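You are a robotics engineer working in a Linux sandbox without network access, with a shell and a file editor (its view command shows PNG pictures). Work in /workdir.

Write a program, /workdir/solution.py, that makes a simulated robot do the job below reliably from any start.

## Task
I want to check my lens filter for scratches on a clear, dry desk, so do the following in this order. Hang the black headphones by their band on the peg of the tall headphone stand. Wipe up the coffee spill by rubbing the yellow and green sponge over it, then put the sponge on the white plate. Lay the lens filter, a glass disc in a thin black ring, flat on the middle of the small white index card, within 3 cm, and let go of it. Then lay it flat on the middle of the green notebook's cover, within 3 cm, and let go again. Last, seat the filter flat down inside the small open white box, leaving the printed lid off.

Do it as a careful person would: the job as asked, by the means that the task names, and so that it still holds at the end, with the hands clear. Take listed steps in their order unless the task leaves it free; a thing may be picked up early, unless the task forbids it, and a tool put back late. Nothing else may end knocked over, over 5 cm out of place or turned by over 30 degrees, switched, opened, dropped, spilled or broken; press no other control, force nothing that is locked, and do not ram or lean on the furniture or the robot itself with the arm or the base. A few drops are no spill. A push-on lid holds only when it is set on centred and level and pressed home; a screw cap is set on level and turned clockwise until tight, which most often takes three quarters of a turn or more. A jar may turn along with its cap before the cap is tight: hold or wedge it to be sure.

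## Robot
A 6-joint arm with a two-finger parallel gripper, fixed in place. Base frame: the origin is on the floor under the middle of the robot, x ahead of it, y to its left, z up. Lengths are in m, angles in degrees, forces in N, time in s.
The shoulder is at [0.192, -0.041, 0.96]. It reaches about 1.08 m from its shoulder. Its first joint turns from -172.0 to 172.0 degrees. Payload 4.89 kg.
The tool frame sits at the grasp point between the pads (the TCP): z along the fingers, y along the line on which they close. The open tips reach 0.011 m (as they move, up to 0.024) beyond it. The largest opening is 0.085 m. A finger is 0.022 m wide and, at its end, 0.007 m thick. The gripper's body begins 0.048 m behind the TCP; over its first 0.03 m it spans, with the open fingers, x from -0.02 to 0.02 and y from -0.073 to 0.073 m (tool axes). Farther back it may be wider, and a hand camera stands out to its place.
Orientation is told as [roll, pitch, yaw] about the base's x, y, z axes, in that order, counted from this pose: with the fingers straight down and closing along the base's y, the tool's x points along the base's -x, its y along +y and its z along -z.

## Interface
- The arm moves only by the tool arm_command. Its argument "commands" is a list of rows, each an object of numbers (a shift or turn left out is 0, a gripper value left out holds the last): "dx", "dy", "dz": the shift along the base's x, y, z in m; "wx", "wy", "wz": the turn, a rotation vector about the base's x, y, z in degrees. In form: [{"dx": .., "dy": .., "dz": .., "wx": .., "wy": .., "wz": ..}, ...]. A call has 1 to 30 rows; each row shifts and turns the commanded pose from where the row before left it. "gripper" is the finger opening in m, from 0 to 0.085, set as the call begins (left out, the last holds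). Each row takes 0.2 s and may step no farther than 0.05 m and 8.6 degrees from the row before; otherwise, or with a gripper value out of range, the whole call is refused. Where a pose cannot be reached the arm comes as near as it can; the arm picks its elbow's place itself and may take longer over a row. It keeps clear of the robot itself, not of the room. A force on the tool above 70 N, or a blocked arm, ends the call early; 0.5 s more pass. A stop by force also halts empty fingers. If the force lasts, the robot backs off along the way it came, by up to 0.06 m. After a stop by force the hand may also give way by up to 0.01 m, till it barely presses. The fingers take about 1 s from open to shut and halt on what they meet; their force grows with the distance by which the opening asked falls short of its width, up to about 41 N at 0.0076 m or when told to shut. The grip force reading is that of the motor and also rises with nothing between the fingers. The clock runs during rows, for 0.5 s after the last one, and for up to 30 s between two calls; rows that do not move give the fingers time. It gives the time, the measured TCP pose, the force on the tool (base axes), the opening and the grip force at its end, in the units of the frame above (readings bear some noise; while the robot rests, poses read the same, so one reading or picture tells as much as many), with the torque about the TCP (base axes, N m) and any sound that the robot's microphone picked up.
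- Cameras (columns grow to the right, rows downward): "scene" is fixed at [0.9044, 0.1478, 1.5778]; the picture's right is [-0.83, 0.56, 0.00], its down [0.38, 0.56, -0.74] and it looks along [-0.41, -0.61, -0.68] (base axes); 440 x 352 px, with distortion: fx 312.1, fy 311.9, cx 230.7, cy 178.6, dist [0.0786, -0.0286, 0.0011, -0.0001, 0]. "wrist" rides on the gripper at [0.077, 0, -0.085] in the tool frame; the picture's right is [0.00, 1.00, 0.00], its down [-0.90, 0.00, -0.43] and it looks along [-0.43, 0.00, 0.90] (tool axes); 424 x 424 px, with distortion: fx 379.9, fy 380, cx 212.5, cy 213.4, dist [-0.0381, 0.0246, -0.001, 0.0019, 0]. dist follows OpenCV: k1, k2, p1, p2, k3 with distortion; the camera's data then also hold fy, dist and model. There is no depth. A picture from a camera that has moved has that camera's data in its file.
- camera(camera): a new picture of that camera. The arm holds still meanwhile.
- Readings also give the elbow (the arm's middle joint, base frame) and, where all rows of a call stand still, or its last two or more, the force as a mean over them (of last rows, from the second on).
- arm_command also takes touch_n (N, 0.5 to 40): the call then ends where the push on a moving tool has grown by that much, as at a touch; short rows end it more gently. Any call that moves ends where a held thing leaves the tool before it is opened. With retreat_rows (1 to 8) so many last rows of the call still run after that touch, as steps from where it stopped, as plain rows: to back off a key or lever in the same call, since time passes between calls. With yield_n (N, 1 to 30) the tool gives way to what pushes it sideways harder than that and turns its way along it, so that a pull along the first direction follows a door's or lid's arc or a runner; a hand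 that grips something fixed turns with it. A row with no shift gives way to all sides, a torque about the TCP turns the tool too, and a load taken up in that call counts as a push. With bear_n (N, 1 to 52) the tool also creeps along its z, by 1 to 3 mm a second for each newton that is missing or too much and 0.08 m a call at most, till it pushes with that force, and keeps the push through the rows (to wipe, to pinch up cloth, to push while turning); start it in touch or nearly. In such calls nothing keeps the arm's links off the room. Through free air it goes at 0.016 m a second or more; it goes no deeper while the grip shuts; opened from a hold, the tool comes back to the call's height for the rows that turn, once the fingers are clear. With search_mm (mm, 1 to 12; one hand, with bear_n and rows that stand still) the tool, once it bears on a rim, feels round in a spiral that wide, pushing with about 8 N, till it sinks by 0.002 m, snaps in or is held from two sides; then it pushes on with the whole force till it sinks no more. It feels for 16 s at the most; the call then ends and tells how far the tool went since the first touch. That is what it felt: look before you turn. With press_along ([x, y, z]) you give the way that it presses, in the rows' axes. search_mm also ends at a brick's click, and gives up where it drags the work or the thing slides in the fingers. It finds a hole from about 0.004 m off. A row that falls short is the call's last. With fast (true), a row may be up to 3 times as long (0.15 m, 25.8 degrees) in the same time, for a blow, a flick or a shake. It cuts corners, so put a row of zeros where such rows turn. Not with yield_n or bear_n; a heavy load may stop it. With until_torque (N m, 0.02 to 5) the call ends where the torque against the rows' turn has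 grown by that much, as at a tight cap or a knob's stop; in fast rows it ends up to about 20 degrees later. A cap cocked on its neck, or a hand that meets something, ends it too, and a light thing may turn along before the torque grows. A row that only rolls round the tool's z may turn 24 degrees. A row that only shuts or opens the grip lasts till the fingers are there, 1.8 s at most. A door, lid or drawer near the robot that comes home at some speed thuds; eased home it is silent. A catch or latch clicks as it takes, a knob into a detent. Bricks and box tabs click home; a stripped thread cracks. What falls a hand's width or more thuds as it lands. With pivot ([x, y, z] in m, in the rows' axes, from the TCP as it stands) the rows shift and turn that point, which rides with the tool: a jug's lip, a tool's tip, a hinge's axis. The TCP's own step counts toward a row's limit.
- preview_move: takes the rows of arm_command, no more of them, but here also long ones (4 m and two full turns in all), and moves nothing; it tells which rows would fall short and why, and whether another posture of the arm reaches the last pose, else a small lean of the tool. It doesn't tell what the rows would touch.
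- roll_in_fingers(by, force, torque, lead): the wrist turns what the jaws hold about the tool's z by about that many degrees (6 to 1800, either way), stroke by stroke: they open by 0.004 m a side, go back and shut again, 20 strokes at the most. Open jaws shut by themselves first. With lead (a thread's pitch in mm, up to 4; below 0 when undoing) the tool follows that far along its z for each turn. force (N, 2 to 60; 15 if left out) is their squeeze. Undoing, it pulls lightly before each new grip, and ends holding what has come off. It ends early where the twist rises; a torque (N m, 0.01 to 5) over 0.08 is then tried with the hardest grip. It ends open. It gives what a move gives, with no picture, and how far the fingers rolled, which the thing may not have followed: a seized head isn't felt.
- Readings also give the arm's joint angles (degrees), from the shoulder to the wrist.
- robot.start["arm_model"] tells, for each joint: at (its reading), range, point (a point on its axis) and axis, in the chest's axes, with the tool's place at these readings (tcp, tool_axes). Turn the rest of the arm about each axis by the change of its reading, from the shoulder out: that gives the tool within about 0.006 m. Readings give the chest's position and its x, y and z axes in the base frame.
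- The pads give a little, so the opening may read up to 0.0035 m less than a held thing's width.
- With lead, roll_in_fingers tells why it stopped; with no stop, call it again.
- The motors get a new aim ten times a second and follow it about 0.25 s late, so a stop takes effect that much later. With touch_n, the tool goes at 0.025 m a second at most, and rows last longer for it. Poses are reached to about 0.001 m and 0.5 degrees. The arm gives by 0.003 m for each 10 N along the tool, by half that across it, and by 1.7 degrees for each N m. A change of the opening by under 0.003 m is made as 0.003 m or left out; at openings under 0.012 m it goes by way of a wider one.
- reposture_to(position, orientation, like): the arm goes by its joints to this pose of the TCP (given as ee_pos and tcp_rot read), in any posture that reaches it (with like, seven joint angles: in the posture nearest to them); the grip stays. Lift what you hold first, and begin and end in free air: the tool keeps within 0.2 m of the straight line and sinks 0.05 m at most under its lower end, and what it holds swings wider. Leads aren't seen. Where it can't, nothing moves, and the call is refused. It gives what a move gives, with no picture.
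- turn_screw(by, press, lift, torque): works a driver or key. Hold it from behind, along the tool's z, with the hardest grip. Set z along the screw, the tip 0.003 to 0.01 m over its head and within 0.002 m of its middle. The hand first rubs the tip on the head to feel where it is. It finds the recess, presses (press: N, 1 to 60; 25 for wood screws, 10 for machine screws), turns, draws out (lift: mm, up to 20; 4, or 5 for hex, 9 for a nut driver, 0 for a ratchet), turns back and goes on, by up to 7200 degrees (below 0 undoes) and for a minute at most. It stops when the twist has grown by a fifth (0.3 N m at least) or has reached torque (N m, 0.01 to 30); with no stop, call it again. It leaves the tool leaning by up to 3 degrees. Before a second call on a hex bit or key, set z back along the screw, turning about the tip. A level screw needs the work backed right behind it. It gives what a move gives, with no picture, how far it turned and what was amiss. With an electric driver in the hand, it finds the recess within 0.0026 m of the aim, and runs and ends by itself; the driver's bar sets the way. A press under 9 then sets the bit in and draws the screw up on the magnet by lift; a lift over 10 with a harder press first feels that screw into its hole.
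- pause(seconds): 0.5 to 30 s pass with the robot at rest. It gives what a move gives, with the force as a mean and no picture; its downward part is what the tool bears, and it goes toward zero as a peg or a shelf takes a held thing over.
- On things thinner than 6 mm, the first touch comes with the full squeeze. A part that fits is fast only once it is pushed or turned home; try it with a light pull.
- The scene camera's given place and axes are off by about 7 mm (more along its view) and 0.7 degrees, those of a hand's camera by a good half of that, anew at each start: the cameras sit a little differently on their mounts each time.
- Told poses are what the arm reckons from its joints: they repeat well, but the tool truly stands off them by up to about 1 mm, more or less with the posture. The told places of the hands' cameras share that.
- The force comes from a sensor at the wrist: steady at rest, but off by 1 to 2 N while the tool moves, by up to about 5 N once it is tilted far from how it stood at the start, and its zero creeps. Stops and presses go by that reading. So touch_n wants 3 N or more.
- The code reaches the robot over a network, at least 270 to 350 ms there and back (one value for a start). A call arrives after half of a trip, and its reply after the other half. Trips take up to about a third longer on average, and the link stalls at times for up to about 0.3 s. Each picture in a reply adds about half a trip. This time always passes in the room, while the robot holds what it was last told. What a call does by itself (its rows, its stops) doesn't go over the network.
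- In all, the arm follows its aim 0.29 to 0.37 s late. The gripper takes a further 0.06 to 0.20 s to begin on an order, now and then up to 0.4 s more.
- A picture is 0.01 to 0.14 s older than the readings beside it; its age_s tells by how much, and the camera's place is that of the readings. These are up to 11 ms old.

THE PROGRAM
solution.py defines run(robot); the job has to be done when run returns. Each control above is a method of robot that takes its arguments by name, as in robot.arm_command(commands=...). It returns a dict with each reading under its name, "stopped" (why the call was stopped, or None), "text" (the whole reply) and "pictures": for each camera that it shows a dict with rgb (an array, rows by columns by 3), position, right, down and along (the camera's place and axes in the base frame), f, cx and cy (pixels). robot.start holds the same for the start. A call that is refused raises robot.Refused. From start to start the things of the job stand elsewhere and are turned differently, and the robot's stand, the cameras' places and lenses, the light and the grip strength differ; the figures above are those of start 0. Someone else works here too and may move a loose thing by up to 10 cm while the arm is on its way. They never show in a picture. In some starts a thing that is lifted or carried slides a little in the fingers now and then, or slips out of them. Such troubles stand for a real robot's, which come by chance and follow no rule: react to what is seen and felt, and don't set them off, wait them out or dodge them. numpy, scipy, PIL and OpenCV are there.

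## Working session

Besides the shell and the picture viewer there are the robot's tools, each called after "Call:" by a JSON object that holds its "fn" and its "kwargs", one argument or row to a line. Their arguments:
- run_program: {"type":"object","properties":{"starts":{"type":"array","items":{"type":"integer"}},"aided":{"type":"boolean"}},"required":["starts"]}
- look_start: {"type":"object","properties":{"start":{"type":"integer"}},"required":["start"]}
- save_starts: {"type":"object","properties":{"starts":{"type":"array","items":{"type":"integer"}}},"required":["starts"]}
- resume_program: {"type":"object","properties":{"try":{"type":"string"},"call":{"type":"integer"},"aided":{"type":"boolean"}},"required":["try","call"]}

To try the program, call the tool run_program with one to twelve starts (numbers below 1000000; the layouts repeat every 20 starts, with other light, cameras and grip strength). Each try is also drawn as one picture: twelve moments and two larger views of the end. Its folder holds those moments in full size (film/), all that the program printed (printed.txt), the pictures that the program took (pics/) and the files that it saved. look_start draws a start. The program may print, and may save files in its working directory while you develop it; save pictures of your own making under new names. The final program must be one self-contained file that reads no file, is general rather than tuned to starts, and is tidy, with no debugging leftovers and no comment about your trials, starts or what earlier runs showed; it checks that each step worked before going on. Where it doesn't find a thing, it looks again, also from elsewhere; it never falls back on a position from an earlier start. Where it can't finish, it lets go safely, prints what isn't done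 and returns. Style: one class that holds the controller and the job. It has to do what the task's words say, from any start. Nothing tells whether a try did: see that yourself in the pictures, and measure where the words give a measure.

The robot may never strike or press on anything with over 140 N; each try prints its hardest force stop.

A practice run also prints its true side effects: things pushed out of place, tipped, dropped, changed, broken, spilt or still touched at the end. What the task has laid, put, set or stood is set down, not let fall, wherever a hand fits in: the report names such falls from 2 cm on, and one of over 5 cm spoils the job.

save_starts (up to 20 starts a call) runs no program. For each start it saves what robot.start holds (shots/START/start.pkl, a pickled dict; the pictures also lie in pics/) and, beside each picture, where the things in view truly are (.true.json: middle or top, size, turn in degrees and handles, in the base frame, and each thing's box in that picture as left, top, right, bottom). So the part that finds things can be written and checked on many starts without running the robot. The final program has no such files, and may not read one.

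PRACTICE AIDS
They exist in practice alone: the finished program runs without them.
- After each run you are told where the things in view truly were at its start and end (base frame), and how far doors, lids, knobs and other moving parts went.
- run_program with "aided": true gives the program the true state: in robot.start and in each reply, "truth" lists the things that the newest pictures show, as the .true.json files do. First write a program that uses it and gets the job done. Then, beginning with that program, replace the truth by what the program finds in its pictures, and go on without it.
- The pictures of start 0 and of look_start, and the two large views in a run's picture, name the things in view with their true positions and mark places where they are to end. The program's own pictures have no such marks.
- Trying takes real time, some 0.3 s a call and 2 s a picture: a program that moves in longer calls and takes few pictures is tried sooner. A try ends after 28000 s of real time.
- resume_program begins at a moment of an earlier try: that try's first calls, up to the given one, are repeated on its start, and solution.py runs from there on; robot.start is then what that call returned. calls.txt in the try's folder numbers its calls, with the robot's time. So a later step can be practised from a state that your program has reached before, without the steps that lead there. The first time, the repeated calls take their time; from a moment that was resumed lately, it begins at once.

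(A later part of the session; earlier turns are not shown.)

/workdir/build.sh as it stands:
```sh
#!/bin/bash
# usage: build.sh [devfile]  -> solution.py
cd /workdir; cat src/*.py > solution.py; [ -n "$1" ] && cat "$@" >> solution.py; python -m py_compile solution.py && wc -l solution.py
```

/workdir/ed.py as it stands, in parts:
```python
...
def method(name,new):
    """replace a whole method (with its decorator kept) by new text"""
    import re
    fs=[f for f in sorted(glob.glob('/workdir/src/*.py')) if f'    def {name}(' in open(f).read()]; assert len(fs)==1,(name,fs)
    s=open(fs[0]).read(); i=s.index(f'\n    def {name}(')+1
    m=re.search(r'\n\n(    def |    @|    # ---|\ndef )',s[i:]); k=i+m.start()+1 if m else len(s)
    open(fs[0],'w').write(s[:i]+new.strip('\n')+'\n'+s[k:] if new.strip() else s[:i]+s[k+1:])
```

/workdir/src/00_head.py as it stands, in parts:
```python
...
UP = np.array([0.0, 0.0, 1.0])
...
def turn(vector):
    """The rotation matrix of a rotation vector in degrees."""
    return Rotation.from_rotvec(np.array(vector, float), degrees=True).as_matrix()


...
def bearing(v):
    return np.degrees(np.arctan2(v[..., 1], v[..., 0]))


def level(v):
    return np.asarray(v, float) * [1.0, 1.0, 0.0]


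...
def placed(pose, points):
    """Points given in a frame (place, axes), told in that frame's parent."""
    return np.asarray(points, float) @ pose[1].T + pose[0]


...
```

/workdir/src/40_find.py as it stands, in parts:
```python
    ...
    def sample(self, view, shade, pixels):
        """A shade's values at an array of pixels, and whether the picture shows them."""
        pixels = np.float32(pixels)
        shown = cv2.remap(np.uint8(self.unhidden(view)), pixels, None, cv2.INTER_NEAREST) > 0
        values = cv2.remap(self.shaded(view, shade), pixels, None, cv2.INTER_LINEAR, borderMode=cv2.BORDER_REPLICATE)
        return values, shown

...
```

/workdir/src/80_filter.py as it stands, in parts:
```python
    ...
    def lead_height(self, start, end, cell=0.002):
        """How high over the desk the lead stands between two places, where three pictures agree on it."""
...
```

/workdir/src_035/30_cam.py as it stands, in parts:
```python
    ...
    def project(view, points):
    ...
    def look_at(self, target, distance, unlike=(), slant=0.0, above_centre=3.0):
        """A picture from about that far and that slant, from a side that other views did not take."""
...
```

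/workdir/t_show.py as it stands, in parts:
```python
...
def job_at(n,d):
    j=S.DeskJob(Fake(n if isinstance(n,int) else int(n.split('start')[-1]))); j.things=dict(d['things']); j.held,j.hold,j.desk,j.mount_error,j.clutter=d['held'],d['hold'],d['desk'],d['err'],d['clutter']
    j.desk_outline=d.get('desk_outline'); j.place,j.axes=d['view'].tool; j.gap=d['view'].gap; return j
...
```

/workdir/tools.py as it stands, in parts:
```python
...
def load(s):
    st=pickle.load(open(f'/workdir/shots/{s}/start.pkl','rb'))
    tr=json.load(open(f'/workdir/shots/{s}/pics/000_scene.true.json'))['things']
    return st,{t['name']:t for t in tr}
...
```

```bash
cd /workdir && cat ed.py | head -30; python - <<'EOF'
from ed import *
method('lead_height','''    def lead_height(self, start, end, cell=0.002):
        """How high over the desk the lead stands between two places, where three pictures agree on a long line."""
        ahead, views = level(end - start), []
        steps = np.mgrid[0:np.linalg.norm(ahead) + cell:cell, -0.055:0.055:cell, 0.03:0.15:cell]
        way = placed((level(start) + UP * self.desk, turn(UP * bearing(ahead))), np.moveaxis(steps, 0, -1))
        sightings = np.zeros(way.shape[:3], int)
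        for _ in range(3):
            view = self.look_at(way.mean(axis=(0, 1, 2)), 0.36, views, above_centre=8.0)
            if view:
                views.append(view)
                ridge, shown = self.sample(view, "ridge", self.project(view, way.reshape(len(way), -1, 3)))
                sightings += (shown & (ridge > 0.3)).reshape(sightings.shape)
        labels = ndimage.label(sightings == 3, np.ones((3, 3, 3)))[0]
        pieces = [way[labels == label] for label in np.flatnonzero(np.bincount(labels.ravel()) > 40) if label]
        return max([piece[:, 2].max() - self.desk for piece in pieces
                    if all(np.linalg.norm(np.ptp(self.project(view, piece), axis=0)) > 42 for view in views)],
                   default=0.0)
''')
EOF
./build.sh && cat > t_lh4.py <<'EOF'
from t_lh import *
C=pickle.load(open('tmp/lh.pkl','rb'))
for k,(dr,ds,h,a,b) in enumerate(C):
    j=job_at('/workdir/'+dr,ds[0]); V=[d['view'] for d in ds]; it=iter(V)
    j.look_at=lambda *a,**k: next(it)
    print(k,dr[-3:],h,round(j.lead_height(a,b),3),end=' | ')
EOF
time python t_lh4.py; awk 'length>120' src/*.py
```

```text
import glob
def sub(a,b,cnt=1):
    fs=[f for f in sorted(glob.glob('/workdir/src/*.py')) if a in open(f).read()]
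    assert len(fs)==1,(len(fs),a[:80])
    s=open(fs[0]).read(); assert cnt is None or s.count(a)==cnt,(s.count(a),a[:80]); open(fs[0],'w').write(s.replace(a,b))
def method(name,new):
    """replace a whole method (with its decorator kept) by new text"""
    import re
    fs=[f for f in sorted(glob.glob('/workdir/src/*.py')) if f'    def {name}(' in open(f).read()]; assert len(fs)==1,(name,fs)
    s=open(fs[0]).read(); i=s.index(f'\n    def {name}(')+1
    m=re.search(r'\n\n(    def |    @|    # ---|\ndef )',s[i:]); k=i+m.start()+1 if m else len(s)
    open(fs[0],'w').write(s[:i]+new.strip('\n')+'\n'+s[k:] if new.strip() else s[:i]+s[k+1:])
1772 solution.py
0 417 0.052 0.0 | 1 417 0.0 0.0 | 2 417 0.0 0.0 | 3 423 0.094 0.0 | 4 423 0.098 0.098 | 5 423 0.0 0.0 | 6 423 0.0 0.0 | 7 425 0.0 0.0 | 8 425 0.084 0.0 | 9 425 0.0 0.0 | 10 431 0.0 0.0 | 11 431 0.134 0.134 | 12 431 0.0 0.0 | 13 437 0.0 0.0 | 14 437 0.082 0.0 | 15 437 0.0 0.0 | 16 443 0.0 0.0 | 17 443 0.142 0.0 | 18 443 0.0 0.0 | 19 451 0.0 0.0 | 20 451 0.128 0.118 | 21 451 0.13 0.0 | 22 471 0.148 0.0 | 23 471 0.11 0.11 | 24 471 0.0 0.0 | 
real	0m3.333s
user	0m3.063s
sys	0m0.560s
```

```bash
cd /workdir && cat src/20_arm.py src/40_find.py
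```

```text
class DeskJob:
    """The controller and the job. A pose is a pair: a place and a matrix whose columns are axes."""

    def __init__(self, robot):
        self.robot = robot
        self.read(robot.start)
        self.shoulder = np.array(robot.start["chest position"]) + robot.start["arm_model"]["point"][0]
        self.desk = USUAL_DESK_HEIGHT
        self.mount_error = np.zeros(6)
        self.features = self.clutter = self.desk_outline = np.zeros((0, 3))
        self.things, self.shapes, self.spill = {}, dict(SHAPES), None
        self.held = self.hold = self.held_gap = self.open_gap = None

    # ------------------------------------------------------------------ arm model

    def read(self, reply):
        self.reply = reply
        self.place = np.array(reply["ee_pos"], float)
        self.axes = Rotation.from_euler("xyz", reply["tcp_rot"], degrees=True).as_matrix() @ FINGERS_DOWN
        self.gap = float(reply["finger_gap"])
        self.force = np.array(reply["contact_force"], float)
        return reply

    @property
    def pose(self):
        return self.place, self.axes

    def arm_plane(self, place, along):
        """The arm's forward and left directions, and the wrist link's, for tools pointing along."""
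        wrist = place - TOOL_LENGTH * along - self.shoulder
        radius = np.maximum(np.hypot(wrist[..., 0], wrist[..., 1]), SIDE_OFFSET + 1e-3)
        forward = heading(bearing(wrist) - np.degrees(np.arcsin(SIDE_OFFSET / radius)))
        left = np.cross(UP, forward)
        return forward, left, unit(np.cross(along, left))

    def posture(self, place, axes):
        """Inverse kinematics, elbow up, for any number of tool poses; spare: degrees left to the nearest limit."""
        along, tool_x = axes[..., 2], axes[..., 0]
        forward, left, link = self.arm_plane(place, along)
        wrist = place - TOOL_LENGTH * along
        arm = wrist - WRIST_LINK * link - self.shoulder
        out, high = dot(arm, forward), arm[..., 2]
        bend = np.arccos(np.clip((out ** 2 + high ** 2 - UPPER_ARM ** 2 - FOREARM ** 2)
                                 / (2 * UPPER_ARM * FOREARM), -1, 1))
        lean = np.arctan2(out, high) - np.arctan2(FOREARM * np.sin(bend), UPPER_ARM + FOREARM * np.cos(bend))
        link_lean = (np.arctan2(dot(link, forward), link[..., 2]) + np.pi / 2) % (2 * np.pi) - np.pi / 2
        joints = np.degrees(np.stack([
            np.arctan2(forward[..., 1], forward[..., 0]), lean, bend, lean + bend + np.pi / 2 - link_lean,
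            np.arccos(np.clip(dot(along, left), -1, 1)),
            np.arctan2(dot(np.cross(tool_x, link), along), -dot(tool_x, link))], axis=-1))
        past_mast = joints[..., 0] - JOINT_LOW[0] - 80 * np.maximum(0.33 - out, 0)
        spare = np.minimum(joints - JOINT_LOW, JOINT_HIGH - joints).min(axis=-1)
        return Record(
            joints=joints, left=left, link=link, wrist=wrist,
            elbow=self.shoulder + UPPER_ARM * (np.sin(lean)[..., None] * forward + np.cos(lean)[..., None] * UP),
            forearm_end=self.shoulder + out[..., None] * forward + high[..., None] * UP,
            spare=np.min([spare, past_mast, 200 * (out - 0.12)], axis=0))

    def roll_to(self, poses):
        """How far the last joint has to turn from here to each of the tool poses."""
        return self.posture(*poses).joints[..., 5] - self.posture(*self.pose).joints[5]

    def axes_with_roll(self, place, along, roll):
        """The tool's axes when it points along and the last joint stands at roll."""
        link = self.arm_plane(place, along)[2]
        a = np.radians(roll)[..., None]
        return axes_from(along, -(link * np.cos(a) + np.cross(along, link) * np.sin(a)))

    @staticmethod
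    def tip_length(gap):
        """How far the finger tips reach beyond the TCP at this opening."""
        return float(np.interp(gap, [0.0, 0.015, 0.04, 0.058, 0.067, 0.075, 0.085],
                               [0.0245, 0.0245, 0.0225, 0.0188, 0.0166, 0.0144, 0.011]))

    def hand_balls(self, gap):
        """Balls (x, y, z, radius) in the tool frame that cover the fingers (the first six), hand and camera."""
        pairs = [(gap / 2 + 0.004, self.tip_length(gap) - 0.011, 0.011), (gap / 2 + 0.008, -0.012, 0.013),
                 (gap / 2 + 0.016, -0.036, 0.017), (0.032 + gap / 4, -0.066, 0.022)]
        return np.array([(0, side * y, z, radius) for y, z, radius in pairs for side in (-1, 1)]
                        + [(0, 0, -0.085, 0.04), (0.05, 0, -0.11, 0.025), (0.08, 0, -0.097, 0.032)])

    def arm_balls(self, arm, along):
        """Centres and radii of balls that cover the links from the elbow to the flange."""
        centres = [arm.elbow + f * (arm.forearm_end - arm.elbow) for f in (0, 0.25, 0.5, 0.7, 0.85)]
        centres += [arm.forearm_end + d * arm.left for d in (-0.015, 0.06)]
        centres += [arm.wrist - d * arm.link for d in (0.11, 0.055)]
        centres += [arm.wrist + d * along for d in (-0.02, 0.04, 0.1)]
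        return np.stack(centres, axis=-2), np.array([0.06] + [0.043] * 4 + [0.056] * 3 + [0.049] * 2 + [0.043] * 2)

    def load_balls(self, name=None, hold=None):
        """Balls in the tool frame that cover a thing held in that way, or else what is held now."""
        name, hold = (name, hold) if name else (self.held, self.hold)
        if not name:
            return None
        points = placed(hold, thinned(self.shapes[name].skin, 0.03))
        return np.c_[points, np.full(len(points), 0.004 if name == "filter" else 0.012)]

    def skin_of(self, name):
        return placed(self.things[name], self.shapes[name].skin)

    def obstacle_points(self, skip=(), clutter=True):
        points = [self.skin_of(name) for name in self.things if name not in skip and name != self.held]
        return np.vstack([self.clutter if clutter else np.zeros((0, 3)), *points])

    def clearance(self, place, axes, gap=None, load=None, skip=()):
        """The least distance of arm, hand and load (balls in the tool frame) from what stands about.

        It is negative for poses out of reach. Nearness to the desk does not count for the fingers.
        """
        place, axes = np.reshape(place, (-1, 3)), np.reshape(axes, (-1, 3, 3))
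        arm = self.posture(place, axes)
        centres, radii = self.arm_balls(arm, axes[..., 2])
        least = np.min(centres[..., 2] - radii, axis=-1) - (self.desk + 0.02)
        balls = self.hand_balls(self.gap if gap is None else gap)
        if load is not None:
            balls = np.vstack([balls, load])
        centres = np.concatenate([centres, place[:, None] + balls[:, :3] @ axes.transpose(0, 2, 1)], axis=1)
        radii = np.r_[radii, balls[:, 3]]
        over_desk = (centres[..., 2] - radii - self.desk)[:, len(radii) - len(balls):]
        least = np.minimum(least, np.delete(over_desk, np.s_[:6], axis=1).min(axis=1))
        points = self.obstacle_points(skip)
        if len(points):
            distance = distances(centres, points, 0.12)
            least = np.minimum(least, np.min(distance - radii, axis=-1))
        return np.minimum(least, np.where(arm.spare >= 0, 0.06, 0.01 * (arm.spare - 1)))

    # ------------------------------------------------------------------ motion

    def between(self, start, end, step, swing):
        """Poses on a straight line, the tool turning the way that its last joint allows."""
        ends = self.posture(*zip_poses([start, end])).joints
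        angle = np.degrees(np.arccos(np.clip(start[1][:, 2] @ end[1][:, 2], -1, 1)))
        count = max(np.linalg.norm(end[0] - start[0]) / step, angle / swing, 1)
        while True:
            f = np.linspace(0, 1, int(np.ceil(count)) + 1)
            places = start[0] + f[:, None] * (end[0] - start[0])
            along = unit(start[1][:, 2] + f[:, None] * (end[1][:, 2] - start[1][:, 2]))
            axes = self.axes_with_roll(places, along, ends[0, 5] + f * (ends[1, 5] - ends[0, 5]))
            largest = np.linalg.norm(turn_of(axes[1:] @ axes[:-1].transpose(0, 2, 1)), axis=-1).max()
            if largest <= swing or count > 200:
                return places[1:], axes[1:]
            count = np.ceil(count) * min(largest / swing, 2.0) + 0.5

    def through(self, poses, step=0.04, swing=7.5):
        legs = [self.between(a, b, step, swing) for a, b in zip(poses, poses[1:])]
        return np.vstack([leg[0] for leg in legs]), np.vstack([leg[1] for leg in legs])

    def command(self, rows, **options):
        """Sends rows of six numbers; tells whether they all ran."""
        for first in range(0, len(rows), 30):
            commands = [dict(zip(ROW_KEYS, map(float, row))) for row in rows[first:first + 30]]
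            reply = self.read(self.robot.arm_command(commands=commands, **options))
            if self.load_is_lost() or reply["stopped"] or "out of reach" in reply["text"]:
                return False
        return True

    def follow(self, poses, step=0.04, swing=7.5, **options):
        """Moves through the poses on straight lines; tells whether nothing stopped the arm."""
        places, axes = self.through([self.pose, *poses], step, swing)
        places, axes = np.vstack([self.place, places]), np.vstack([self.axes[None], axes])
        rows = np.hstack([np.diff(places, axis=0), turn_of(axes[1:] @ axes[:-1].transpose(0, 2, 1))])
        return self.command(rows, **options)

    def shift(self, by, step=0.02, **options):
        return self.follow([(self.place + by, self.axes)], step, **options)

    def grip(self, gap):
        self.command(np.zeros((4, 6)), gripper=float(np.clip(gap, 0.0, OPEN)))

    def leave_mast(self):
        """Swings the arm away from its mast if it stands too close to fold."""
        short = JOINT_LOW[0] + 1.5 - self.posture(*self.pose).joints[0]
        if short > 0:
            swing = turn(UP * short)
            self.follow([(self.shoulder + swing @ (self.place - self.shoulder), swing @ self.axes)], touch_n=10)

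    def leeway(self, poses, gap=None, load=None, skip=()):
        """By how much the room along a way exceeds what is wanted: 3 cm, or less close to tight ends."""
        room = self.clearance(*self.through([poses[0], *poses], 0.015, 5.0), gap, load, skip)
        easing = 0.002 * np.arange(len(room)) - 0.004
        return np.min(room - np.minimum(0.03, np.minimum(room[0] + easing, room[-1] + easing[::-1]))), room

    def route(self, start, goal, gap=None, load=None, skip=()):
        """Waypoints to the goal: straight if there is room, else raised or drawn in toward the robot."""
        best = -np.inf, None
        for rise, draw_in in [(0, 0), (0.04, 0), (0, 0.08), (0.08, 0), (0.08, 0.08), (0, 0.16), (0.16, 0.08),
                              (0.08, 0.16), (0.2, 0.2), (0.3, 0.12), (0.1, 0.28), (0.3, 0.28)]:
            vias = []
            for place, axes in (start, goal):
                out = level(place - self.shoulder)
                via = place - unit(out) * np.clip(np.linalg.norm(out) - 0.4, 0, draw_in)
                via[2] = max(place[2], min(place[2] + rise, self.desk + 0.45))
                vias.append((via, axes))
            for poses in ([vias[0], goal], [vias[1], goal], [*vias, goal]) if rise or draw_in else ([goal],):
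                leeway, room = self.leeway([start, *poses], gap, load, skip)
                if leeway >= 0 and room[-1] > 0:
                    return poses
                if leeway > best[0] and room[-1] > 0 and room.min() > min(0.012, room[0] - 0.004, room[-1] - 0.004):
                    best = leeway, poses
        return best[1]

    def travel(self, goal, skip=(), **options):
        """Moves to a pose with whatever is held; tells whether it got there. A hemmed-in hand first draws back."""
        gap = options.get("gripper", self.gap)
        poses = self.route(self.pose, goal, gap, self.load_balls(), skip)
        if poses is None and self.clearance(*self.pose, gap)[0] < 0:
            self.shift(-0.05 * self.axes[:, 2], touch_n=10)
            poses = self.route(self.pose, goal, gap, self.load_balls(), skip)
        pace = (0.025, 5.0) if self.held else (0.04, 7.5)
        return poses is not None and self.follow(poses, *pace, **options)

    # ------------------------------------------------------------------ finding things

    def shaded(self, view, shade):
        """A picture in one of the shades, or as "ridge": how much darker a pixel is than both its sides."""
        if shade == "ridge" and shade not in view.maps:
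            view.maps[shade] = np.maximum(*[cv2.morphologyEx(gain * self.shaded(view, dark), cv2.MORPH_TOPHAT, disc(15))
                                            for dark, gain in (("dark", 1.0), ("not green", 0.7))])
        elif shade not in view.maps:
            logs = np.log(cv2.GaussianBlur(np.float32(view.rgb), (0, 0), 0.7) + 12)
            view.maps[shade] = logs @ np.float32(SHADES[shade])
        return view.maps[shade]

    def sample(self, view, shade, pixels):
        """A shade's values at an array of pixels, and whether the picture shows them."""
        pixels = np.float32(pixels)
        shown = cv2.remap(np.uint8(self.unhidden(view)), pixels, None, cv2.INTER_NEAREST) > 0
        values = cv2.remap(self.shaded(view, shade), pixels, None, cv2.INTER_LINEAR, borderMode=cv2.BORDER_REPLICATE)
        return values, shown

    @staticmethod
    def lattice(centre, radius, cell):
        """A square of level places about a centre, in rows along x."""
        steps = np.arange(-round(radius / cell), round(radius / cell) + 1) * cell
        x, y = np.meshgrid(steps, steps)
        return np.stack([x, y, 0 * x], axis=-1) + centre

    def desk_map(self, views, shade, places):
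        """The mean of a shade over the views at a lattice of places, and where any view shows it."""
        total, weight = np.zeros((2, *places.shape[:2]), np.float32)
        for view in views:
            values, shown = self.sample(view, shade, self.project(view, places))
            sight = places - view.place
            sharpness = shown * np.abs(sight[..., 2]) ** 2 / dot(sight, sight) ** 3
            total += sharpness * values
            weight += sharpness
        return total / np.maximum(weight, 1e-6), weight > 0

    def without(self, names, views):
        """The views with what these things cover or hide left out."""
        parts = [placed(self.things[name], part) for name in names for part in self.shapes[name].body]
        masked = []
        for view in views:
            covered = cv2.dilate(self.silhouette(view, self.in_front(view, parts)), disc(7))
            masked.append(changed(view, maps={**view.maps, "unhidden": self.unhidden(view) & (covered == 0)}))
        return masked

    def apart(self, name, views):
        """The views in which to look for a thing: a white one shows no edge where it touches another."""
        return self.without([other for other in self.things if other != name and {name, other} <= WHITE], views)

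    def bare_desk_map(self, views, shade, places):
        return self.desk_map(self.without(set(self.things) - {self.held}, views), shade, places)
< truncated lines 264-269 >
...ape.shade, places)
        layers, half = np.float32(np.dstack([values * shown, shown])), int(size / cell)
        yaws, scores = np.arange(0.0, max(shape.turns, 1), 12.0), []
        for yaw in yaws:
            inside = np.zeros((2 * half + 1,) * 2, np.uint8)
            for part in [part for part in shape.parts if part[:, 2].max() < 0.1]:
                corners = (part @ turn(UP * yaw).T)[:, :2] / cell + half
                cv2.fillConvexPoly(inside, cv2.convexHull(np.int32(np.round(corners))), 1)
            around = (cv2.distanceTransform(1 - inside, cv2.DIST_L2, 3) < 0.02 / cell) & (inside == 0)
            sums = [cv2.filter2D(layers, -1, np.float32(k / k.sum()), borderType=cv2.BORDER_CONSTANT)
                    for k in (inside, around)]
            inner, outer = [s[..., 0] / np.maximum(s[..., 1], 0.01) for s in sums]
            scores.append((inner - outer) * np.clip(2.5 * np.minimum(sums[0][..., 1], sums[1][..., 1]) - 1, 0, 1))
        scores = np.array(scores) * (np.linalg.norm(level(places - centre), axis=-1) <= radius)
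        poses = []
        for _ in range(count):
            k, row, column = np.unravel_index(scores.argmax(), scores.shape)
            if scores[k, row, column] < 0.2 * shape.contrast:
                break
            poses.append((places[row, column] - UP * shape.height, turn(UP * yaws[k])))
            alike = np.abs((yaws - yaws[k] + 180) % 360 - 180) < (45 if shape.turns == 360 else 181)
            scores[alike[:, None, None] & (np.linalg.norm(places - places[row, column], axis=-1) < 0.04)] = 0
        return poses

    def outline(self, view, parts):
        """Points on the outline of convex parts in a view, with their outward normals in the picture."""
        parts = self.in_front(view, parts)
        points, normals = [np.zeros((0, 3))], [np.zeros((0, 2))]
        for part in parts:
            pixels = self.project(view, part)
            ring = cv2.convexHull(np.float32(pixels), returnPoints=False)[:, 0]
            ring = np.r_[ring, ring[0]]
            edges = np.diff(pixels[ring], axis=0)
            lengths = np.r_[0, np.cumsum(np.linalg.norm(edges, axis=1))]
            marks = np.arange(1.0, lengths[-1], max(3.0, lengths[-1] / 150))
            points.append(np.stack([np.interp(marks, lengths, c) for c in part[ring].T], axis=-1))
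            normals.append(unit(edges[np.searchsorted(lengths, marks) - 1][:, ::-1] * [1, -1]))
        points, normals = np.vstack(points), np.vstack(normals)
        if len(parts) > 1 and len(points):
            beside = np.float32(self.project(view, points) + 2.5 * normals)[None]
            free = cv2.remap(self.silhouette(view, parts), beside, None, cv2.INTER_NEAREST)[0] == 0
            points, normals = points[free], normals[free]
        return points, normals

    def edge_offsets(self, view, shape, points, normals, reach):
        """For outline points: how many pixels out the picture's edge lies, its strength, and if it shows."""
        scale = view.matrix[0, 0] / np.linalg.norm(points - view.place, axis=1)
        step = np.maximum(reach * scale / 6, 0.75)
        marks = np.arange(-8, 9)
        pixels = self.project(view, points)[:, None] + (step[:, None] * marks)[..., None] * normals[:, None]
        values, shown = self.sample(view, shape.shade, pixels)
        drop = (values[:, :-4] + values[:, 1:-3] - values[:, 3:-1] - values[:, 4:]) / 2
        appeal = np.minimum(drop, 2 * shape.contrast + 0.2 * drop) * np.exp(-(marks[2:-2] / 6) ** 2)
        best = np.clip(appeal.argmax(axis=1), 1, 11)
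        before, peak, after = [drop[np.arange(len(drop)), best + i] for i in (-1, 0, 1)]
        between = np.clip((after - before) / np.maximum(2 * (2 * peak - before - after), 1e-3), -1, 1)
        return (best - 6 + between) * step, np.clip(peak / shape.contrast, 0, 1), shown[:, 4:-4].all(axis=1), scale

    def fit(self, shape, views, pose, freedom=ON_DESK, reaches=CLOSE, stiffness=0.0):
        """Moves a shape till its outline lies on the pictures' edges.

        The rows of freedom are the small shifts and turns, in the shape's own frame, that it may make;
        stiffness holds it to the pose that it begins with.
        Gives the pose; support: the share of the outline that the pictures bear out; seen: the share that
        the best one shows; merit: over 1 for a fit to be believed; and rank: to choose among such fits.
        """
        def moved(x):
            motion = x @ freedom
            return compose(pose, (motion[:3], turn(motion[3:])))

        support, seen, gone = 0.0, [], np.zeros(len(freedom))
        for reach in reaches:
            slopes, offsets, weights, borne, seen = [], [], [], [], []
            for view in views:
                points, normals = self.outline(view, [placed(pose, part) for part in shape.parts])
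                if not len(points):
                    continue
                offset, strength, shown, scale = self.edge_offsets(view, shape, points, normals, reach)
                seen.append(shown.mean())
                own, pixels = within(pose, points[shown]), self.project(view, points[shown])
                slopes.append(np.stack([dot(self.project(view, placed(moved(x), own)) - pixels, normals[shown])
                                        for x in np.eye(len(freedom))], axis=-1))
                offsets.append(offset[shown])
                closeness = 1 / (1 + (offset / np.maximum(0.4 * reach * scale, 1.0)) ** 2)
                weights.append((strength ** 2 * closeness)[shown])
                borne.append((strength * (np.abs(offset) < np.maximum(0.0025 * scale, 1.6)))[shown])
            if sum(map(len, offsets)) < 15:
                return Record(shape=shape, pose=pose, support=0.0, seen=0.0, merit=0.0, rank=0.0)
            slopes, offsets, weights = np.vstack(slopes), np.concatenate(offsets), np.concatenate(weights)
            support = np.concatenate(borne).mean()
            weighted = slopes.T * weights
            change = np.linalg.solve(weighted @ slopes + (0.3 + stiffness) * np.eye(len(freedom)),
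                                     weighted @ offsets - stiffness * gone)
            pose, gone = moved(change), gone + change
        return Record(shape=shape, pose=pose, support=support, seen=max(seen),
                      merit=support * min(max(seen) / 0.5, 1.0) / shape.least, rank=support * (1 - 0.15 / sum(seen)))

    def views_showing(self, views, point):
        return [view for view in views if self.sample(view, "black", self.project(view, point)[None, None])[1][0, 0]]

    def surface_under(self, place):
        """The name of the uppermost thing at a place that others may lie on, or None for the bare desk."""
        names = [name for name, (x, y, _) in SURFACES.items()
                 if name in self.things and np.all(np.abs(within(self.things[name], place)[:2]) < (x, y))]
        return max(names, key=lambda name: SURFACES[name][2], default=None)

    def at_rest(self, name, pose):
        """A thing's pose when it lies level on whatever is under that place."""
        base = self.surface_under(pose[0]) if name in ("filter", "sponge") else None
        height = self.desk + (SURFACES[base][2] if base else 0.0)
        return level(pose[0]) + UP * height, turn(UP * bearing(pose[1][:, 0]))

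    def is_propped(self, name, pose):
        """Whether a thing in that pose is tilted, or higher than what is known to lie under it."""
        return pose[1][2, 2] < np.cos(np.radians(5)) or pose[0][2] > self.at_rest(name, pose)[0][2] + 0.004

    def shape_at(self, name, pose):
        """What a thing looks like when it lies in that pose."""
        if name == "filter":
            base = "mixed" if self.is_propped(name, pose) else self.surface_under(pose[0])
            return changed(SHAPES[name], **dict(zip(("shade", "contrast", "least"), RING_LOOKS[base])))
        return self.shapes[name]

    def adopt(self, name, fit):
        self.things[name], self.shapes[name] = fit.pose, fit.shape

    def fit_stand(self, views, pose):
        """Fits the stand's round foot first, and then the way that its peg points."""
        shape = SHAPES["stand"]
        place = self.fit(changed(shape, parts=[STAND_FOOT]), views, pose).pose[0]
        facings = [turn(UP * (bearing(place - self.shoulder) + off)) for off in range(-80, 81, 20)]
        fits = [self.fit(shape, views, (place, axes), reaches=(0.01, 0.004)) for axes in facings]
        return self.fit(shape, views, (place, max(fits, key=lambda fit: fit.support).pose[1]))

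    def fits_near(self, name, views, pose, may_lean):
        """Fits of a thing near a pose, for each way that it may lie.

        It leans only if that fits much better, and in the box only if it reaches up to the rim.
        """
        if name == "stand":
            return [self.fit_stand(views, pose)]
        shapes = [SHAPES[name], OVERTURNED[name]] if name in OVERTURNED else [self.shape_at(name, pose)]
        fits = [best_of([self.fit(shape, views, pose, reaches=reaches) for reaches in (CLOSE, WIDE)])
                for shape in shapes]
        for flat in list(fits) if may_lean else []:
            shape = self.shape_at(name, raised(flat.pose, 0.01)) if name == "filter" else flat.shape
            fit = self.fit(shape, views, flat.pose, ANY_WAY, np.repeat([0.016, 0.012, 0.008, 0.005, 0.003], 2))
            sunk = (self.surface_under(fit.pose[0]) == "box"
                    and placed(fit.pose, shape.skin)[:, 2].max() < self.desk + BOX_HEIGHT + 0.001)
            if fit.support > flat.support + 0.08 and self.is_propped(name, fit.pose) and not sunk:
                fits.append(fit)
        return fits

    def search(self, name, views, centre, radius, count=5, may_lean=False, least=1.0):
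        """The best fit of a thing that lies within a radius of a place, or None.

        In the box's shadow the filter hardly stands out, so it is tried all over the box.
        """
        fits, views = [], self.apart(name, views)
        poses = self.likely_poses(SHAPES[name], views, level(centre) + UP * self.desk, radius, count)
        if name == "filter" and "box" in self.things:
            spots = np.transpose(grid(np.linspace(-0.03, 0.03, 5), [-0.014, 0, 0.014], [0]))
            places = placed(self.things["box"], spots)
            poses += [(place, np.eye(3)) for place in places if np.linalg.norm(level(place - centre)) < radius]
        for pose in [self.at_rest(name, pose) for pose in poses]:
            fits += self.fits_near(name, self.views_showing(views, pose[0]), pose, may_lean)
            if any(fit.seen > 0.8 and fit.support > 0.92 for fit in fits):
                break
        return best_of([fit for fit in fits if fit.merit > least])

    def notice(self, name, views, radius=0.14):
        """Brings a thing's pose up to date. Gives how far it has moved, or None if the views don't show it."""
        before = self.things[name]
        fit = self.fit(self.shape_at(name, before), self.apart(name, views), before)
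        may_lean = name in CARRIED and len(views) > 1
        if fit.merit < 1.15 or (name == "filter" and fit.support < 0.8) or (may_lean and self.is_propped(name, before)):
            other = self.search(name, views, before[0], radius, may_lean=may_lean)
            fit = other if other and (other.rank > fit.rank or fit.merit <= 1) else fit
        if fit.merit <= 1:
            return None
        self.adopt(name, fit)
        period = max(fit.shape.turns, 1)
        swing = np.linalg.norm(turn_of(fit.pose[1] @ before[1].T)) % period
        return np.linalg.norm(fit.pose[0] - before[0]) + 0.001 * min(swing, period - swing)

    def still_there(self, name, view, least=0.55):
        """Whether a close view, as far as it shows a thing's place, finds it there; refines its pose if so."""
        pose = self.things[name]
        fit = self.fit(self.shape_at(name, pose), self.apart(name, [view]), pose, stiffness=0.5)
        if fit.seen > 0.1 and fit.support < least:
            return False
        self.things[name] = fit.pose
        return True

    def search_desk(self, names, views):
        """Looks for things anywhere within the arm's reach; gives the names of those not found.

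        A white thing that is doubtful at first is sought once more, apart from the others.
        """
        def seek(name, least):
            fit = self.search(name, views, self.shoulder, 1.1, 5 if name == "stand" else 50, least=least)
            self.things.pop(name, None)
            return fit

        fits = {name: seek(name, 0.8 if name in WHITE else 1.0) for name in names}
        for name in filter(fits.get, names):
            self.adopt(name, fits[name])
        for name in sorted(WHITE.intersection(filter(fits.get, names)), key=lambda name: fits[name].merit):
            fit = fits[name] if fits[name].merit > 1.25 else seek(name, 1.0)
            if fit:
                self.adopt(name, fit)
        return [name for name in names if name not in self.things]

    def find(self, name, distance=0.3):
        """Looks for a thing where it was last, then from farther off, then everywhere; gives the views.

        What the hand carries may have fallen and lie propped up, so that is looked at from two sides.
        """
        views, wanted = [], 2 if name in CARRIED else 1
        for far in [distance] * wanted + [0.42, 0.5]:
            views += filter(None, [self.look_at(self.things[name][0], far, views,
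                                                above_centre=16.0 if self.held else 5.0)])
            if len(views) >= wanted and self.notice(name, views[-2:], 0.14 if far == distance else 0.3) is not None:
                return views[-2:]
        views = self.survey()
        if self.search_desk([name], views):
            raise RuntimeError(f"the {name} can no longer be seen")
        return views

    def take_stock(self):
        """Finds the desk, the things of the job and what stands in the way."""
        views, missing = [], list(SHAPES)
        for shift in (0.0, 13.0, -13.0):
            views += self.survey(shift)
            self.calibrate(views)
            missing = self.search_desk(missing, views)
            if not missing:
                break
        else:
            raise RuntimeError("not found: " + ", ".join(missing))
        ends = [self.things[name][0] + 0.2 * UP for name in ("stand", "headphones")]
        targets = [ends[0] + f * (ends[1] - ends[0]) for f in (0.15, 0.85)]
        sides = [bearing(targets[0] - self.shoulder) + offset for offset in (4, -28)]
        for side, target in [(0, 0), (0, 1), (1, 1), (1, 0)]:
            views += filter(None, [self.look_out(sides[side], targets[target])])
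        self.calibrate(views)
        stand = self.search("stand", views[-4:], self.things["stand"][0], 0.14, 2)
        if stand:
            self.things["stand"] = stand.pose
        self.map_clutter()
        return views
```

```bash
cd /workdir && cat src/50_hand.py src/60_head.py src/90_job.py
```

```text
    # ------------------------------------------------------------------ picking up and setting down

    @staticmethod
    def leaning(forward, lean):
        """Tool axes with the camera on the forward side, the hand leaning that way by so many degrees."""
        a = np.radians(lean)[..., None]
        return axes_from(-UP * np.cos(a) - forward * np.sin(a), forward)

    def room_for_grasps(self, name, poses, opening, skip=()):
        """The room for the hand at each of the grasps of a thing, and wide open on hovering over them."""
        return np.minimum(self.clearance(*poses, gap=opening, skip=[name, *skip]),
                          self.clearance(*backed(poses, HOVER[name]), gap=OPEN, skip=[name, *skip]))

    def line_up(self, name, plan):
        """Hovers over the first planned grasp that it can get to, planning anew till the thing stays put."""
        for _ in range(6):
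            grasp = moved = None
            for grasp in itertools.islice(plan(), 6):
                if self.travel(backed(compose(self.things[name], grasp.own), HOVER[name]), gripper=OPEN):
                    moved = self.notice(name, [self.photograph()])
                    break
            if grasp is None:
                return None
            if moved is None:
                self.find(name)
            elif moved < 0.01:
                return grasp
        raise RuntimeError(f"the hand could not be lined up with the {name}")

    def close_on(self, name, squeeze, widths):
        """Shuts the fingers if the thing lies between them; tells whether they hold the expected width."""
        if not self.still_there(name, self.photograph(), 0.55 if name == "filter" else 0.42):
            return False
        self.open_gap = self.gap
        self.grip(squeeze)
        if widths[0] < self.gap < widths[1] and self.reply["gripper_force"] > 3:
            self.held, self.hold, self.held_gap = name, compose(inverse(self.pose), self.things[name]), self.gap
        return self.held == name

    def take(self, name, grasp, opening, squeeze, widths, lift):
        """Grips the thing that the hand hovers over and lifts it; tells whether it came along."""
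        goal = compose(self.things[name], grasp.own)
        self.grip(opening)
        if self.follow([backed(goal, 0.07)]) and self.follow([goal], 0.01, touch_n=7):
            if self.close_on(name, squeeze, widths):
                self.shift(lift * UP, 0.01)
        if not self.held:
            self.grip(opening)
            self.follow([backed(goal, HOVER[name])], 0.015)
        return self.held == name

    def load_is_lost(self):
        """Tells whether the load has just left the fingers; it is then taken to lie under them."""
        if not self.held or (self.reply["gripper_force"] > 2 and self.gap > self.held_gap / 2):
            return False
        self.things[self.held] = self.at_rest(self.held, compose(self.pose, self.hold))
        self.held = None
        return True

    def lower(self, most, touch=3.0, step=0.004):
        """Sinks till something bears the hand or its load; tells whether that happened."""
        self.shift(-most * UP, step, touch_n=touch)
        return "force" in (self.reply["stopped"] or "")

    def press_through(self, poses, force, step):
        """Bears down on what the hand or its load touches, and moves level through the poses."""
        pressing = dict(bear_n=force, press_along=[0.0, 0.0, -1.0])
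        self.command(np.zeros((3, 6)), **pressing)
        self.follow([(level(place) + UP * self.place[2], axes) for place, axes in poses], step, **pressing)

    def let_go(self, opening):
        if self.held:
            self.things[self.held] = compose(self.pose, self.hold)
        self.held = None
        self.grip(opening)

    def put_back(self):
        """Sets the load, if there is one, down where it was picked up."""
        for _ in range(2):
            if self.held and self.travel(raised(compose(self.things[self.held], inverse(self.hold)), 0.05)):
                self.set_down(0.07)
        if self.held:
            raise RuntimeError(f"the {self.held} cannot be put back")

    def set_down(self, most):
        """Lowers the load onto whatever lies under it, and lets go."""
        self.lower(most, 4.0)
        self.lay_down(self.open_gap)

    def lay_down(self, opening):
        """Lets go of a load that rests on a level surface, and draws the hand back."""
        name = self.held
        self.let_go(opening)
        if name:
            self.things[name] = self.at_rest(name, self.things[name])
        self.shift(-0.1 * self.axes[:, 2], 0.012)

    def check_hold(self, view):
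        """Measures how the load sits between the fingers; gives the share of its outline that is borne out."""
        bare = changed(view, load=[], maps={})
        centre, axes = inverse(self.hold)
        shifts = [[*way, 0, 0, 0] for way in (axes * [0.001, 0.0003, 0.001]).T]
        turns = [[*np.cross(centre, np.radians(way)), *way] for way in (axes * [0.2, 1.0, 0.4]).T]
        fit = self.fit(self.shapes[self.held], [bare], compose(self.pose, self.hold), np.array(shifts + turns),
                       stiffness=3.0)
        if fit.support > 0.3:
            self.hold = compose(inverse(self.pose), fit.pose)
        return fit.support

    # ------------------------------------------------------------------ headphones

    def hang_poses(self, grasps, tilt, swing):
        """The tool's poses with the headphones on the peg, just over it and in front of it, and on leaving."""
        upright = np.array([[0.0, 0.0, -1.0], [0.0, 1.0, 0.0], [1.0, 0.0, 0.0]])
        crown = np.array([-0.004, 0.0, PEG_HEIGHT + PEG_RADIUS]), turn(UP * swing) @ turn([0, tilt, 0]) @ upright
        on = compose(compose(compose(self.things["stand"], crown), inverse(self.shapes["headphones"].crown)), grasps)
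        over = raised(on, 0.028)
        return Record(on=on, over=over, front=(over[0] - 0.09 * self.things["stand"][1][:, 0], over[1]),
                      leaving=[backed(on, 0.045), raised(backed(on, 0.115), 0.035)])

    def best_hangs(self, grasps):
        """For each grasp the cost of its best way of hanging, with that way's tilt and swing."""
        ways, costs = np.transpose(grid([2, 7, 12, 17], [0, -10, 10])), []
        for tilt, swing in ways:
            poses = self.hang_poses(grasps, tilt, swing)
            by_stand, elsewhere = [np.min([self.clearance(*pose, gap=BAND_OPENING, skip=skip)
                                           for pose in (poses.on, poses.over, poses.front, *poses.leaving)], axis=0)
                                   for skip in (["headphones"], ["headphones", "stand"])]
            cost = ((tilt ** 2 + swing ** 2) / 300 + 60 * np.maximum(0.015 - by_stand, 0)
                    + 40 * np.maximum(0.04 - elsewhere, 0))
            costs.append(np.where((by_stand > 0.004) & (elsewhere > 0.018), cost, np.inf))
        return np.min(costs, axis=0), ways[np.argmin(costs, axis=0)]

    def band_grasps(self):
        """Grasps of the padded band, in the lying headphones' frame, from which they can be hung."""
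        angle, lean = grid([-46, -38, 40, 48, 56], np.arange(-24, 41, 8))
        shape, (middle, along) = self.shapes["headphones"], band_point(angle)
        middle, along = placed(shape.rest, middle), along @ shape.rest[1].T
        axes = self.leaning(unit(level(along)) * -np.sign(angle)[:, None], lean)
        places = middle - axes[..., 2] * np.maximum(0.006, 0.036 - middle[:, 2])[:, None]
        balls = self.hand_balls(BAND_OPENING)
        centres = places[:, None] + balls[:, :3] @ axes.transpose(0, 2, 1)
        past_cups = np.min(distances(centres, shape.cup_skin, 0.1) - balls[:, 3], axis=1)
        costs, ways = self.best_hangs((places, axes))
        costs += (lean / 40) ** 2 + 50 * np.maximum(0.03 - past_cups, 0)
        usable = np.isfinite(costs) & (past_cups > 0.008)
        return Record(own=(places[usable], axes[usable]), costs=costs[usable], ways=ways[usable])

    def room_to_take(self, lying, grasps, opening, lift):
        """The room for each of the grasps (columns) with the headphones lying in each of the poses (rows)."""
        poses = compose((lying[0][:, None], lying[1][:, None]), grasps)
        lifted = self.clearance(*raised(poses, lift), gap=opening, skip=["headphones"])
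        return np.minimum(self.room_for_grasps("headphones", poses, opening), lifted).reshape(poses[0].shape[:2])

    def band_costs(self, grasps, lying):
        """What each grasp (columns) costs when the headphones lie in each of the poses (rows)."""
        room = self.room_to_take(lying, grasps.own, BAND_OPENING, 0.06)
        joints = self.posture(*compose((lying[0][:, None], lying[1][:, None]), grasps.own)).joints
        hanging = self.posture(*self.hang_poses(grasps.own, 6, 0).on).joints
        costs = (grasps.costs + 50 * np.maximum(0.03 - room, 0) + np.maximum(30 - joints[..., 2], 0) / 30
                 + ((hanging[:, 5] - joints[..., 5]) / 200) ** 2)
        return np.where(room > 0.008, costs, np.inf)

    def way_to_peg(self, start, front, load):
        """Waypoints that raise the headphones upright at once and bring them to the peg from above.

        That lifts their lead over the things on the desk instead of dragging it through them.
        """
        rise, share, draw_in, facing = grid([1.0, 0.5, 0.0], [0.0, 0.15, 0.3, 0.5], np.arange(0, 0.25, 0.04), [0, 1])
        for i in np.argsort(draw_in + 0.3 * share - 0.3 * rise):
            top = front[0] + CARRY_RISE * rise[i] * (UP - 0.3 * self.things["stand"][1][:, 0]), front[1]
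            place = level(start[0] + share[i] * (top[0] - start[0])) + UP * top[0][2]
            swing = facing[i] * (bearing(place - self.shoulder) - bearing(top[0] - self.shoulder))
            via = place - draw_in[i] * unit(level(place - self.shoulder)), turn(UP * swing) @ top[1]
            if self.clearance(*via, 0.015, load, ["headphones"])[0] > 0.02:
                leeway, room = self.leeway([start, via, top, front], 0.015, load, ["headphones"])
                if leeway > -0.01 and room.min() > 0:
                    return [via, top]
        return None

    def plan_band_grasps(self):
        """Grasps of the band from which there is a way to the peg, the best first."""
        grasps, lying = self.band_grasps(), self.things["headphones"]
        for i in cheapest(self.band_costs(grasps, zip_poses([lying])), 6):
            own = picked(grasps.own, i)
            if self.way_to_peg(raised(compose(lying, own), 0.06), self.hang_poses(own, *grasps.ways[i]).front,
                               self.load_balls("headphones", inverse(own))):
                yield Record(own=own, hang=grasps.ways[i])

    def plan_moving(self):
        """Grasps of an ear cup, each with a free place close by where the band lies well for the hand."""
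        lying, shape = self.things["headphones"], self.shapes["headphones"]
        cup, side, lean = grid([0, 1], [-1, 1], np.arange(-30, 31, 10))
        cups = CUPS[cup.astype(int)]
        axes = self.leaning(unit(level(heading(cups[:, 3]) @ shape.rest[1].T)) * side[:, None], lean)
        own = placed(shape.rest, cups[:, :3]) - 0.018 * axes[..., 2], axes
        x, y, angle = grid(np.arange(-0.15, 0.16, 0.025), np.arange(-0.15, 0.16, 0.025), np.arange(-160, 161, 20))
        goals = lying[0] + np.c_[x, y, 0 * x], turn(angle[:, None] * UP) @ lying[1]
        footprint = thinned(level(shape.skin), 0.015)
        spots = level(goals[0][:, None] + footprint @ goals[1].transpose(0, 2, 1))
        free = distances(spots, level(self.obstacle_points(["headphones"])), 0.03).min(axis=1)
        effort = 50 * (0.03 - free) + 4 * np.hypot(x, y) + np.abs(angle) / 200
        usable = (free > 0.008) & (inside_by(self.desk_outline, spots).min(axis=1) > 0.03)
        goals, effort = picked(goals, usable), effort[usable]
        room = np.minimum(*[self.room_to_take(pose, own, CUP_OPENING, 0.035) for pose in (zip_poses([lying]), goals)])
        costs = effort + self.band_costs(self.band_grasps(), goals).min(axis=1, initial=np.inf)
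        costs = np.where(room > 0.015, costs[:, None] + (lean / 30) ** 2 + 50 * np.maximum(0.04 - room, 0), np.inf)
        offered = set()
        for row, column in zip(*np.unravel_index(cheapest(costs, 200), costs.shape)):
            goal, grasp = picked(goals, row), picked(own, column)
            ends = [raised(compose(pose, grasp), 0.035) for pose in (lying, goal)]
            last_joint = self.posture(*zip_poses(ends)).joints[:, 5]
            load = self.load_balls("headphones", inverse(grasp))
            if (column not in offered and abs(last_joint[1] - last_joint[0]) < 185
                    and self.clearance(*self.through(ends, 0.015, 5.0), 0.045, load, ["headphones"]).min() > 0.004):
                offered.add(column)
                yield Record(own=grasp, goal=goal)

    def move_headphones(self):
        """Lifts the headphones by a cup and lays them where the hand can get at their band."""
        grasp = self.line_up("headphones", self.plan_moving)
        if grasp is None:
            raise RuntimeError("the headphones lie where the hand cannot take them")
        if self.take("headphones", grasp, CUP_OPENING, 0.0, (0.028, 0.055), 0.035):
            self.follow([raised(compose(grasp.goal, grasp.own), 0.035)], 0.015, 4.0)
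            if self.held:
                self.lower(0.045, 6.0)
            self.lay_down(CUP_OPENING)
        self.find("headphones")

    def face_peg(self, hang):
        """Carries the headphones to the front of the peg; tells whether it is seen where it was."""
        front = self.hang_poses(inverse(self.hold), *hang).front
        way = self.way_to_peg(self.pose, front, self.load_balls())
        if not (way and self.follow(way, 0.025, 5.0) and self.follow([front], 0.01, touch_n=6)):
            return False
        view = self.photograph()
        self.check_hold(view)
        lip = self.fit(LIP, [self.mask_load(view)], self.things["stand"], ON_DESK[:2] * [[0.3], [1.0]], stiffness=1.0)
        if lip.support > LIP.least:
            self.things["stand"] = lip.pose
        return lip.support > LIP.least

    def put_on_peg(self, hang):
        """Passes the held band over the peg, lowers it till the peg bears it, and lets go."""
        for _ in range(3):
            poses = self.hang_poses(inverse(self.hold), *hang)
            if self.follow([poses.front], 0.01, 3.0) and self.follow([poses.over], 0.01, touch_n=5):
                if self.lower(0.045) and self.held and abs(self.place[2] - poses.on[0][2]) < 0.016:
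                    self.let_go(BAND_OPENING)
                    self.follow(poses.leaving, 0.015)
                    return True
                self.follow([poses.over], 0.01)
            self.follow([poses.front], 0.01)
            if not self.held:
                break
            self.check_hold(self.photograph())
        return False

    def hang_on_peg(self):
        """Whether a look at the stand shows the headphones hanging there."""
        shape, peg_top = self.shapes["headphones"], placed(self.things["stand"], UP * (PEG_HEIGHT + PEG_RADIUS))
        pivot = within(self.things["headphones"], peg_top)
        swings = [[*np.cross(pivot, np.radians(way)), *way] for way in np.eye(3)]
        fit = self.fit(shape, [self.photograph()], self.things["headphones"], np.vstack([ANY_WAY[:3], swings]),
                       (0.02, 0.012, 0.012, 0.008, 0.005, 0.003), stiffness=1.0)
        self.things["headphones"] = fit.pose
        return fit.support > 0.3 and np.linalg.norm(placed(fit.pose, shape.crown[0]) - peg_top) < 0.035

    def hang_headphones(self):
        for _ in range(5):
            grasp = self.line_up("headphones", self.plan_band_grasps)
            if grasp is None:
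                self.move_headphones()
                continue
            if self.take("headphones", grasp, BAND_OPENING, 0.0, (0.008, 0.024), 0.06):
                self.check_hold(self.photograph())
                if self.face_peg(grasp.hang) and self.put_on_peg(grasp.hang) and self.hang_on_peg():
                    return
                self.put_back()
                self.find("stand", 0.4)
            self.find("headphones")
        raise RuntimeError("the headphones would not go onto the peg")

    # ------------------------------------------------------------------ the job

    def look_around(self):
        self.leave_mast()
        views = self.take_stock()
        self.spill = self.find_spill(views)
        if self.spill is None:
            self.spill = self.find_spill(views + self.survey(8.0))
        if self.spill is None:
            raise RuntimeError("no spill was seen")

    def clear_off(self):
        """Sets down what is held and lifts the hand clear of everything."""
        try:
            self.put_back()
        except RuntimeError:
            self.set_down(self.place[2] - self.desk)
        for rise in (0.15, 0.1, 0.05):
            if self.travel(raised(self.pose, rise)):
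                return

    def work(self):
        steps = [("look over the desk", self.look_around),
                 ("hang up the headphones", self.hang_headphones),
                 ("wipe up the spill", self.wipe_spill),
                 ("put the sponge on the plate", self.put_sponge_on_plate),
                 ("lay the filter on the card", lambda: self.move_filter("card")),
                 ("lay the filter on the notebook", lambda: self.move_filter("notebook")),
                 ("seat the filter in the box", lambda: self.move_filter("box"))]
        for done, (_, step) in enumerate(steps):
            try:
                step()
            except Exception as trouble:
                print(f"Not done: {', '.join(name for name, _ in steps[done:])} ({trouble}).")
                self.clear_off()
                return
        print("All steps are done.")


def run(robot):
    DeskJob(robot).work()
```

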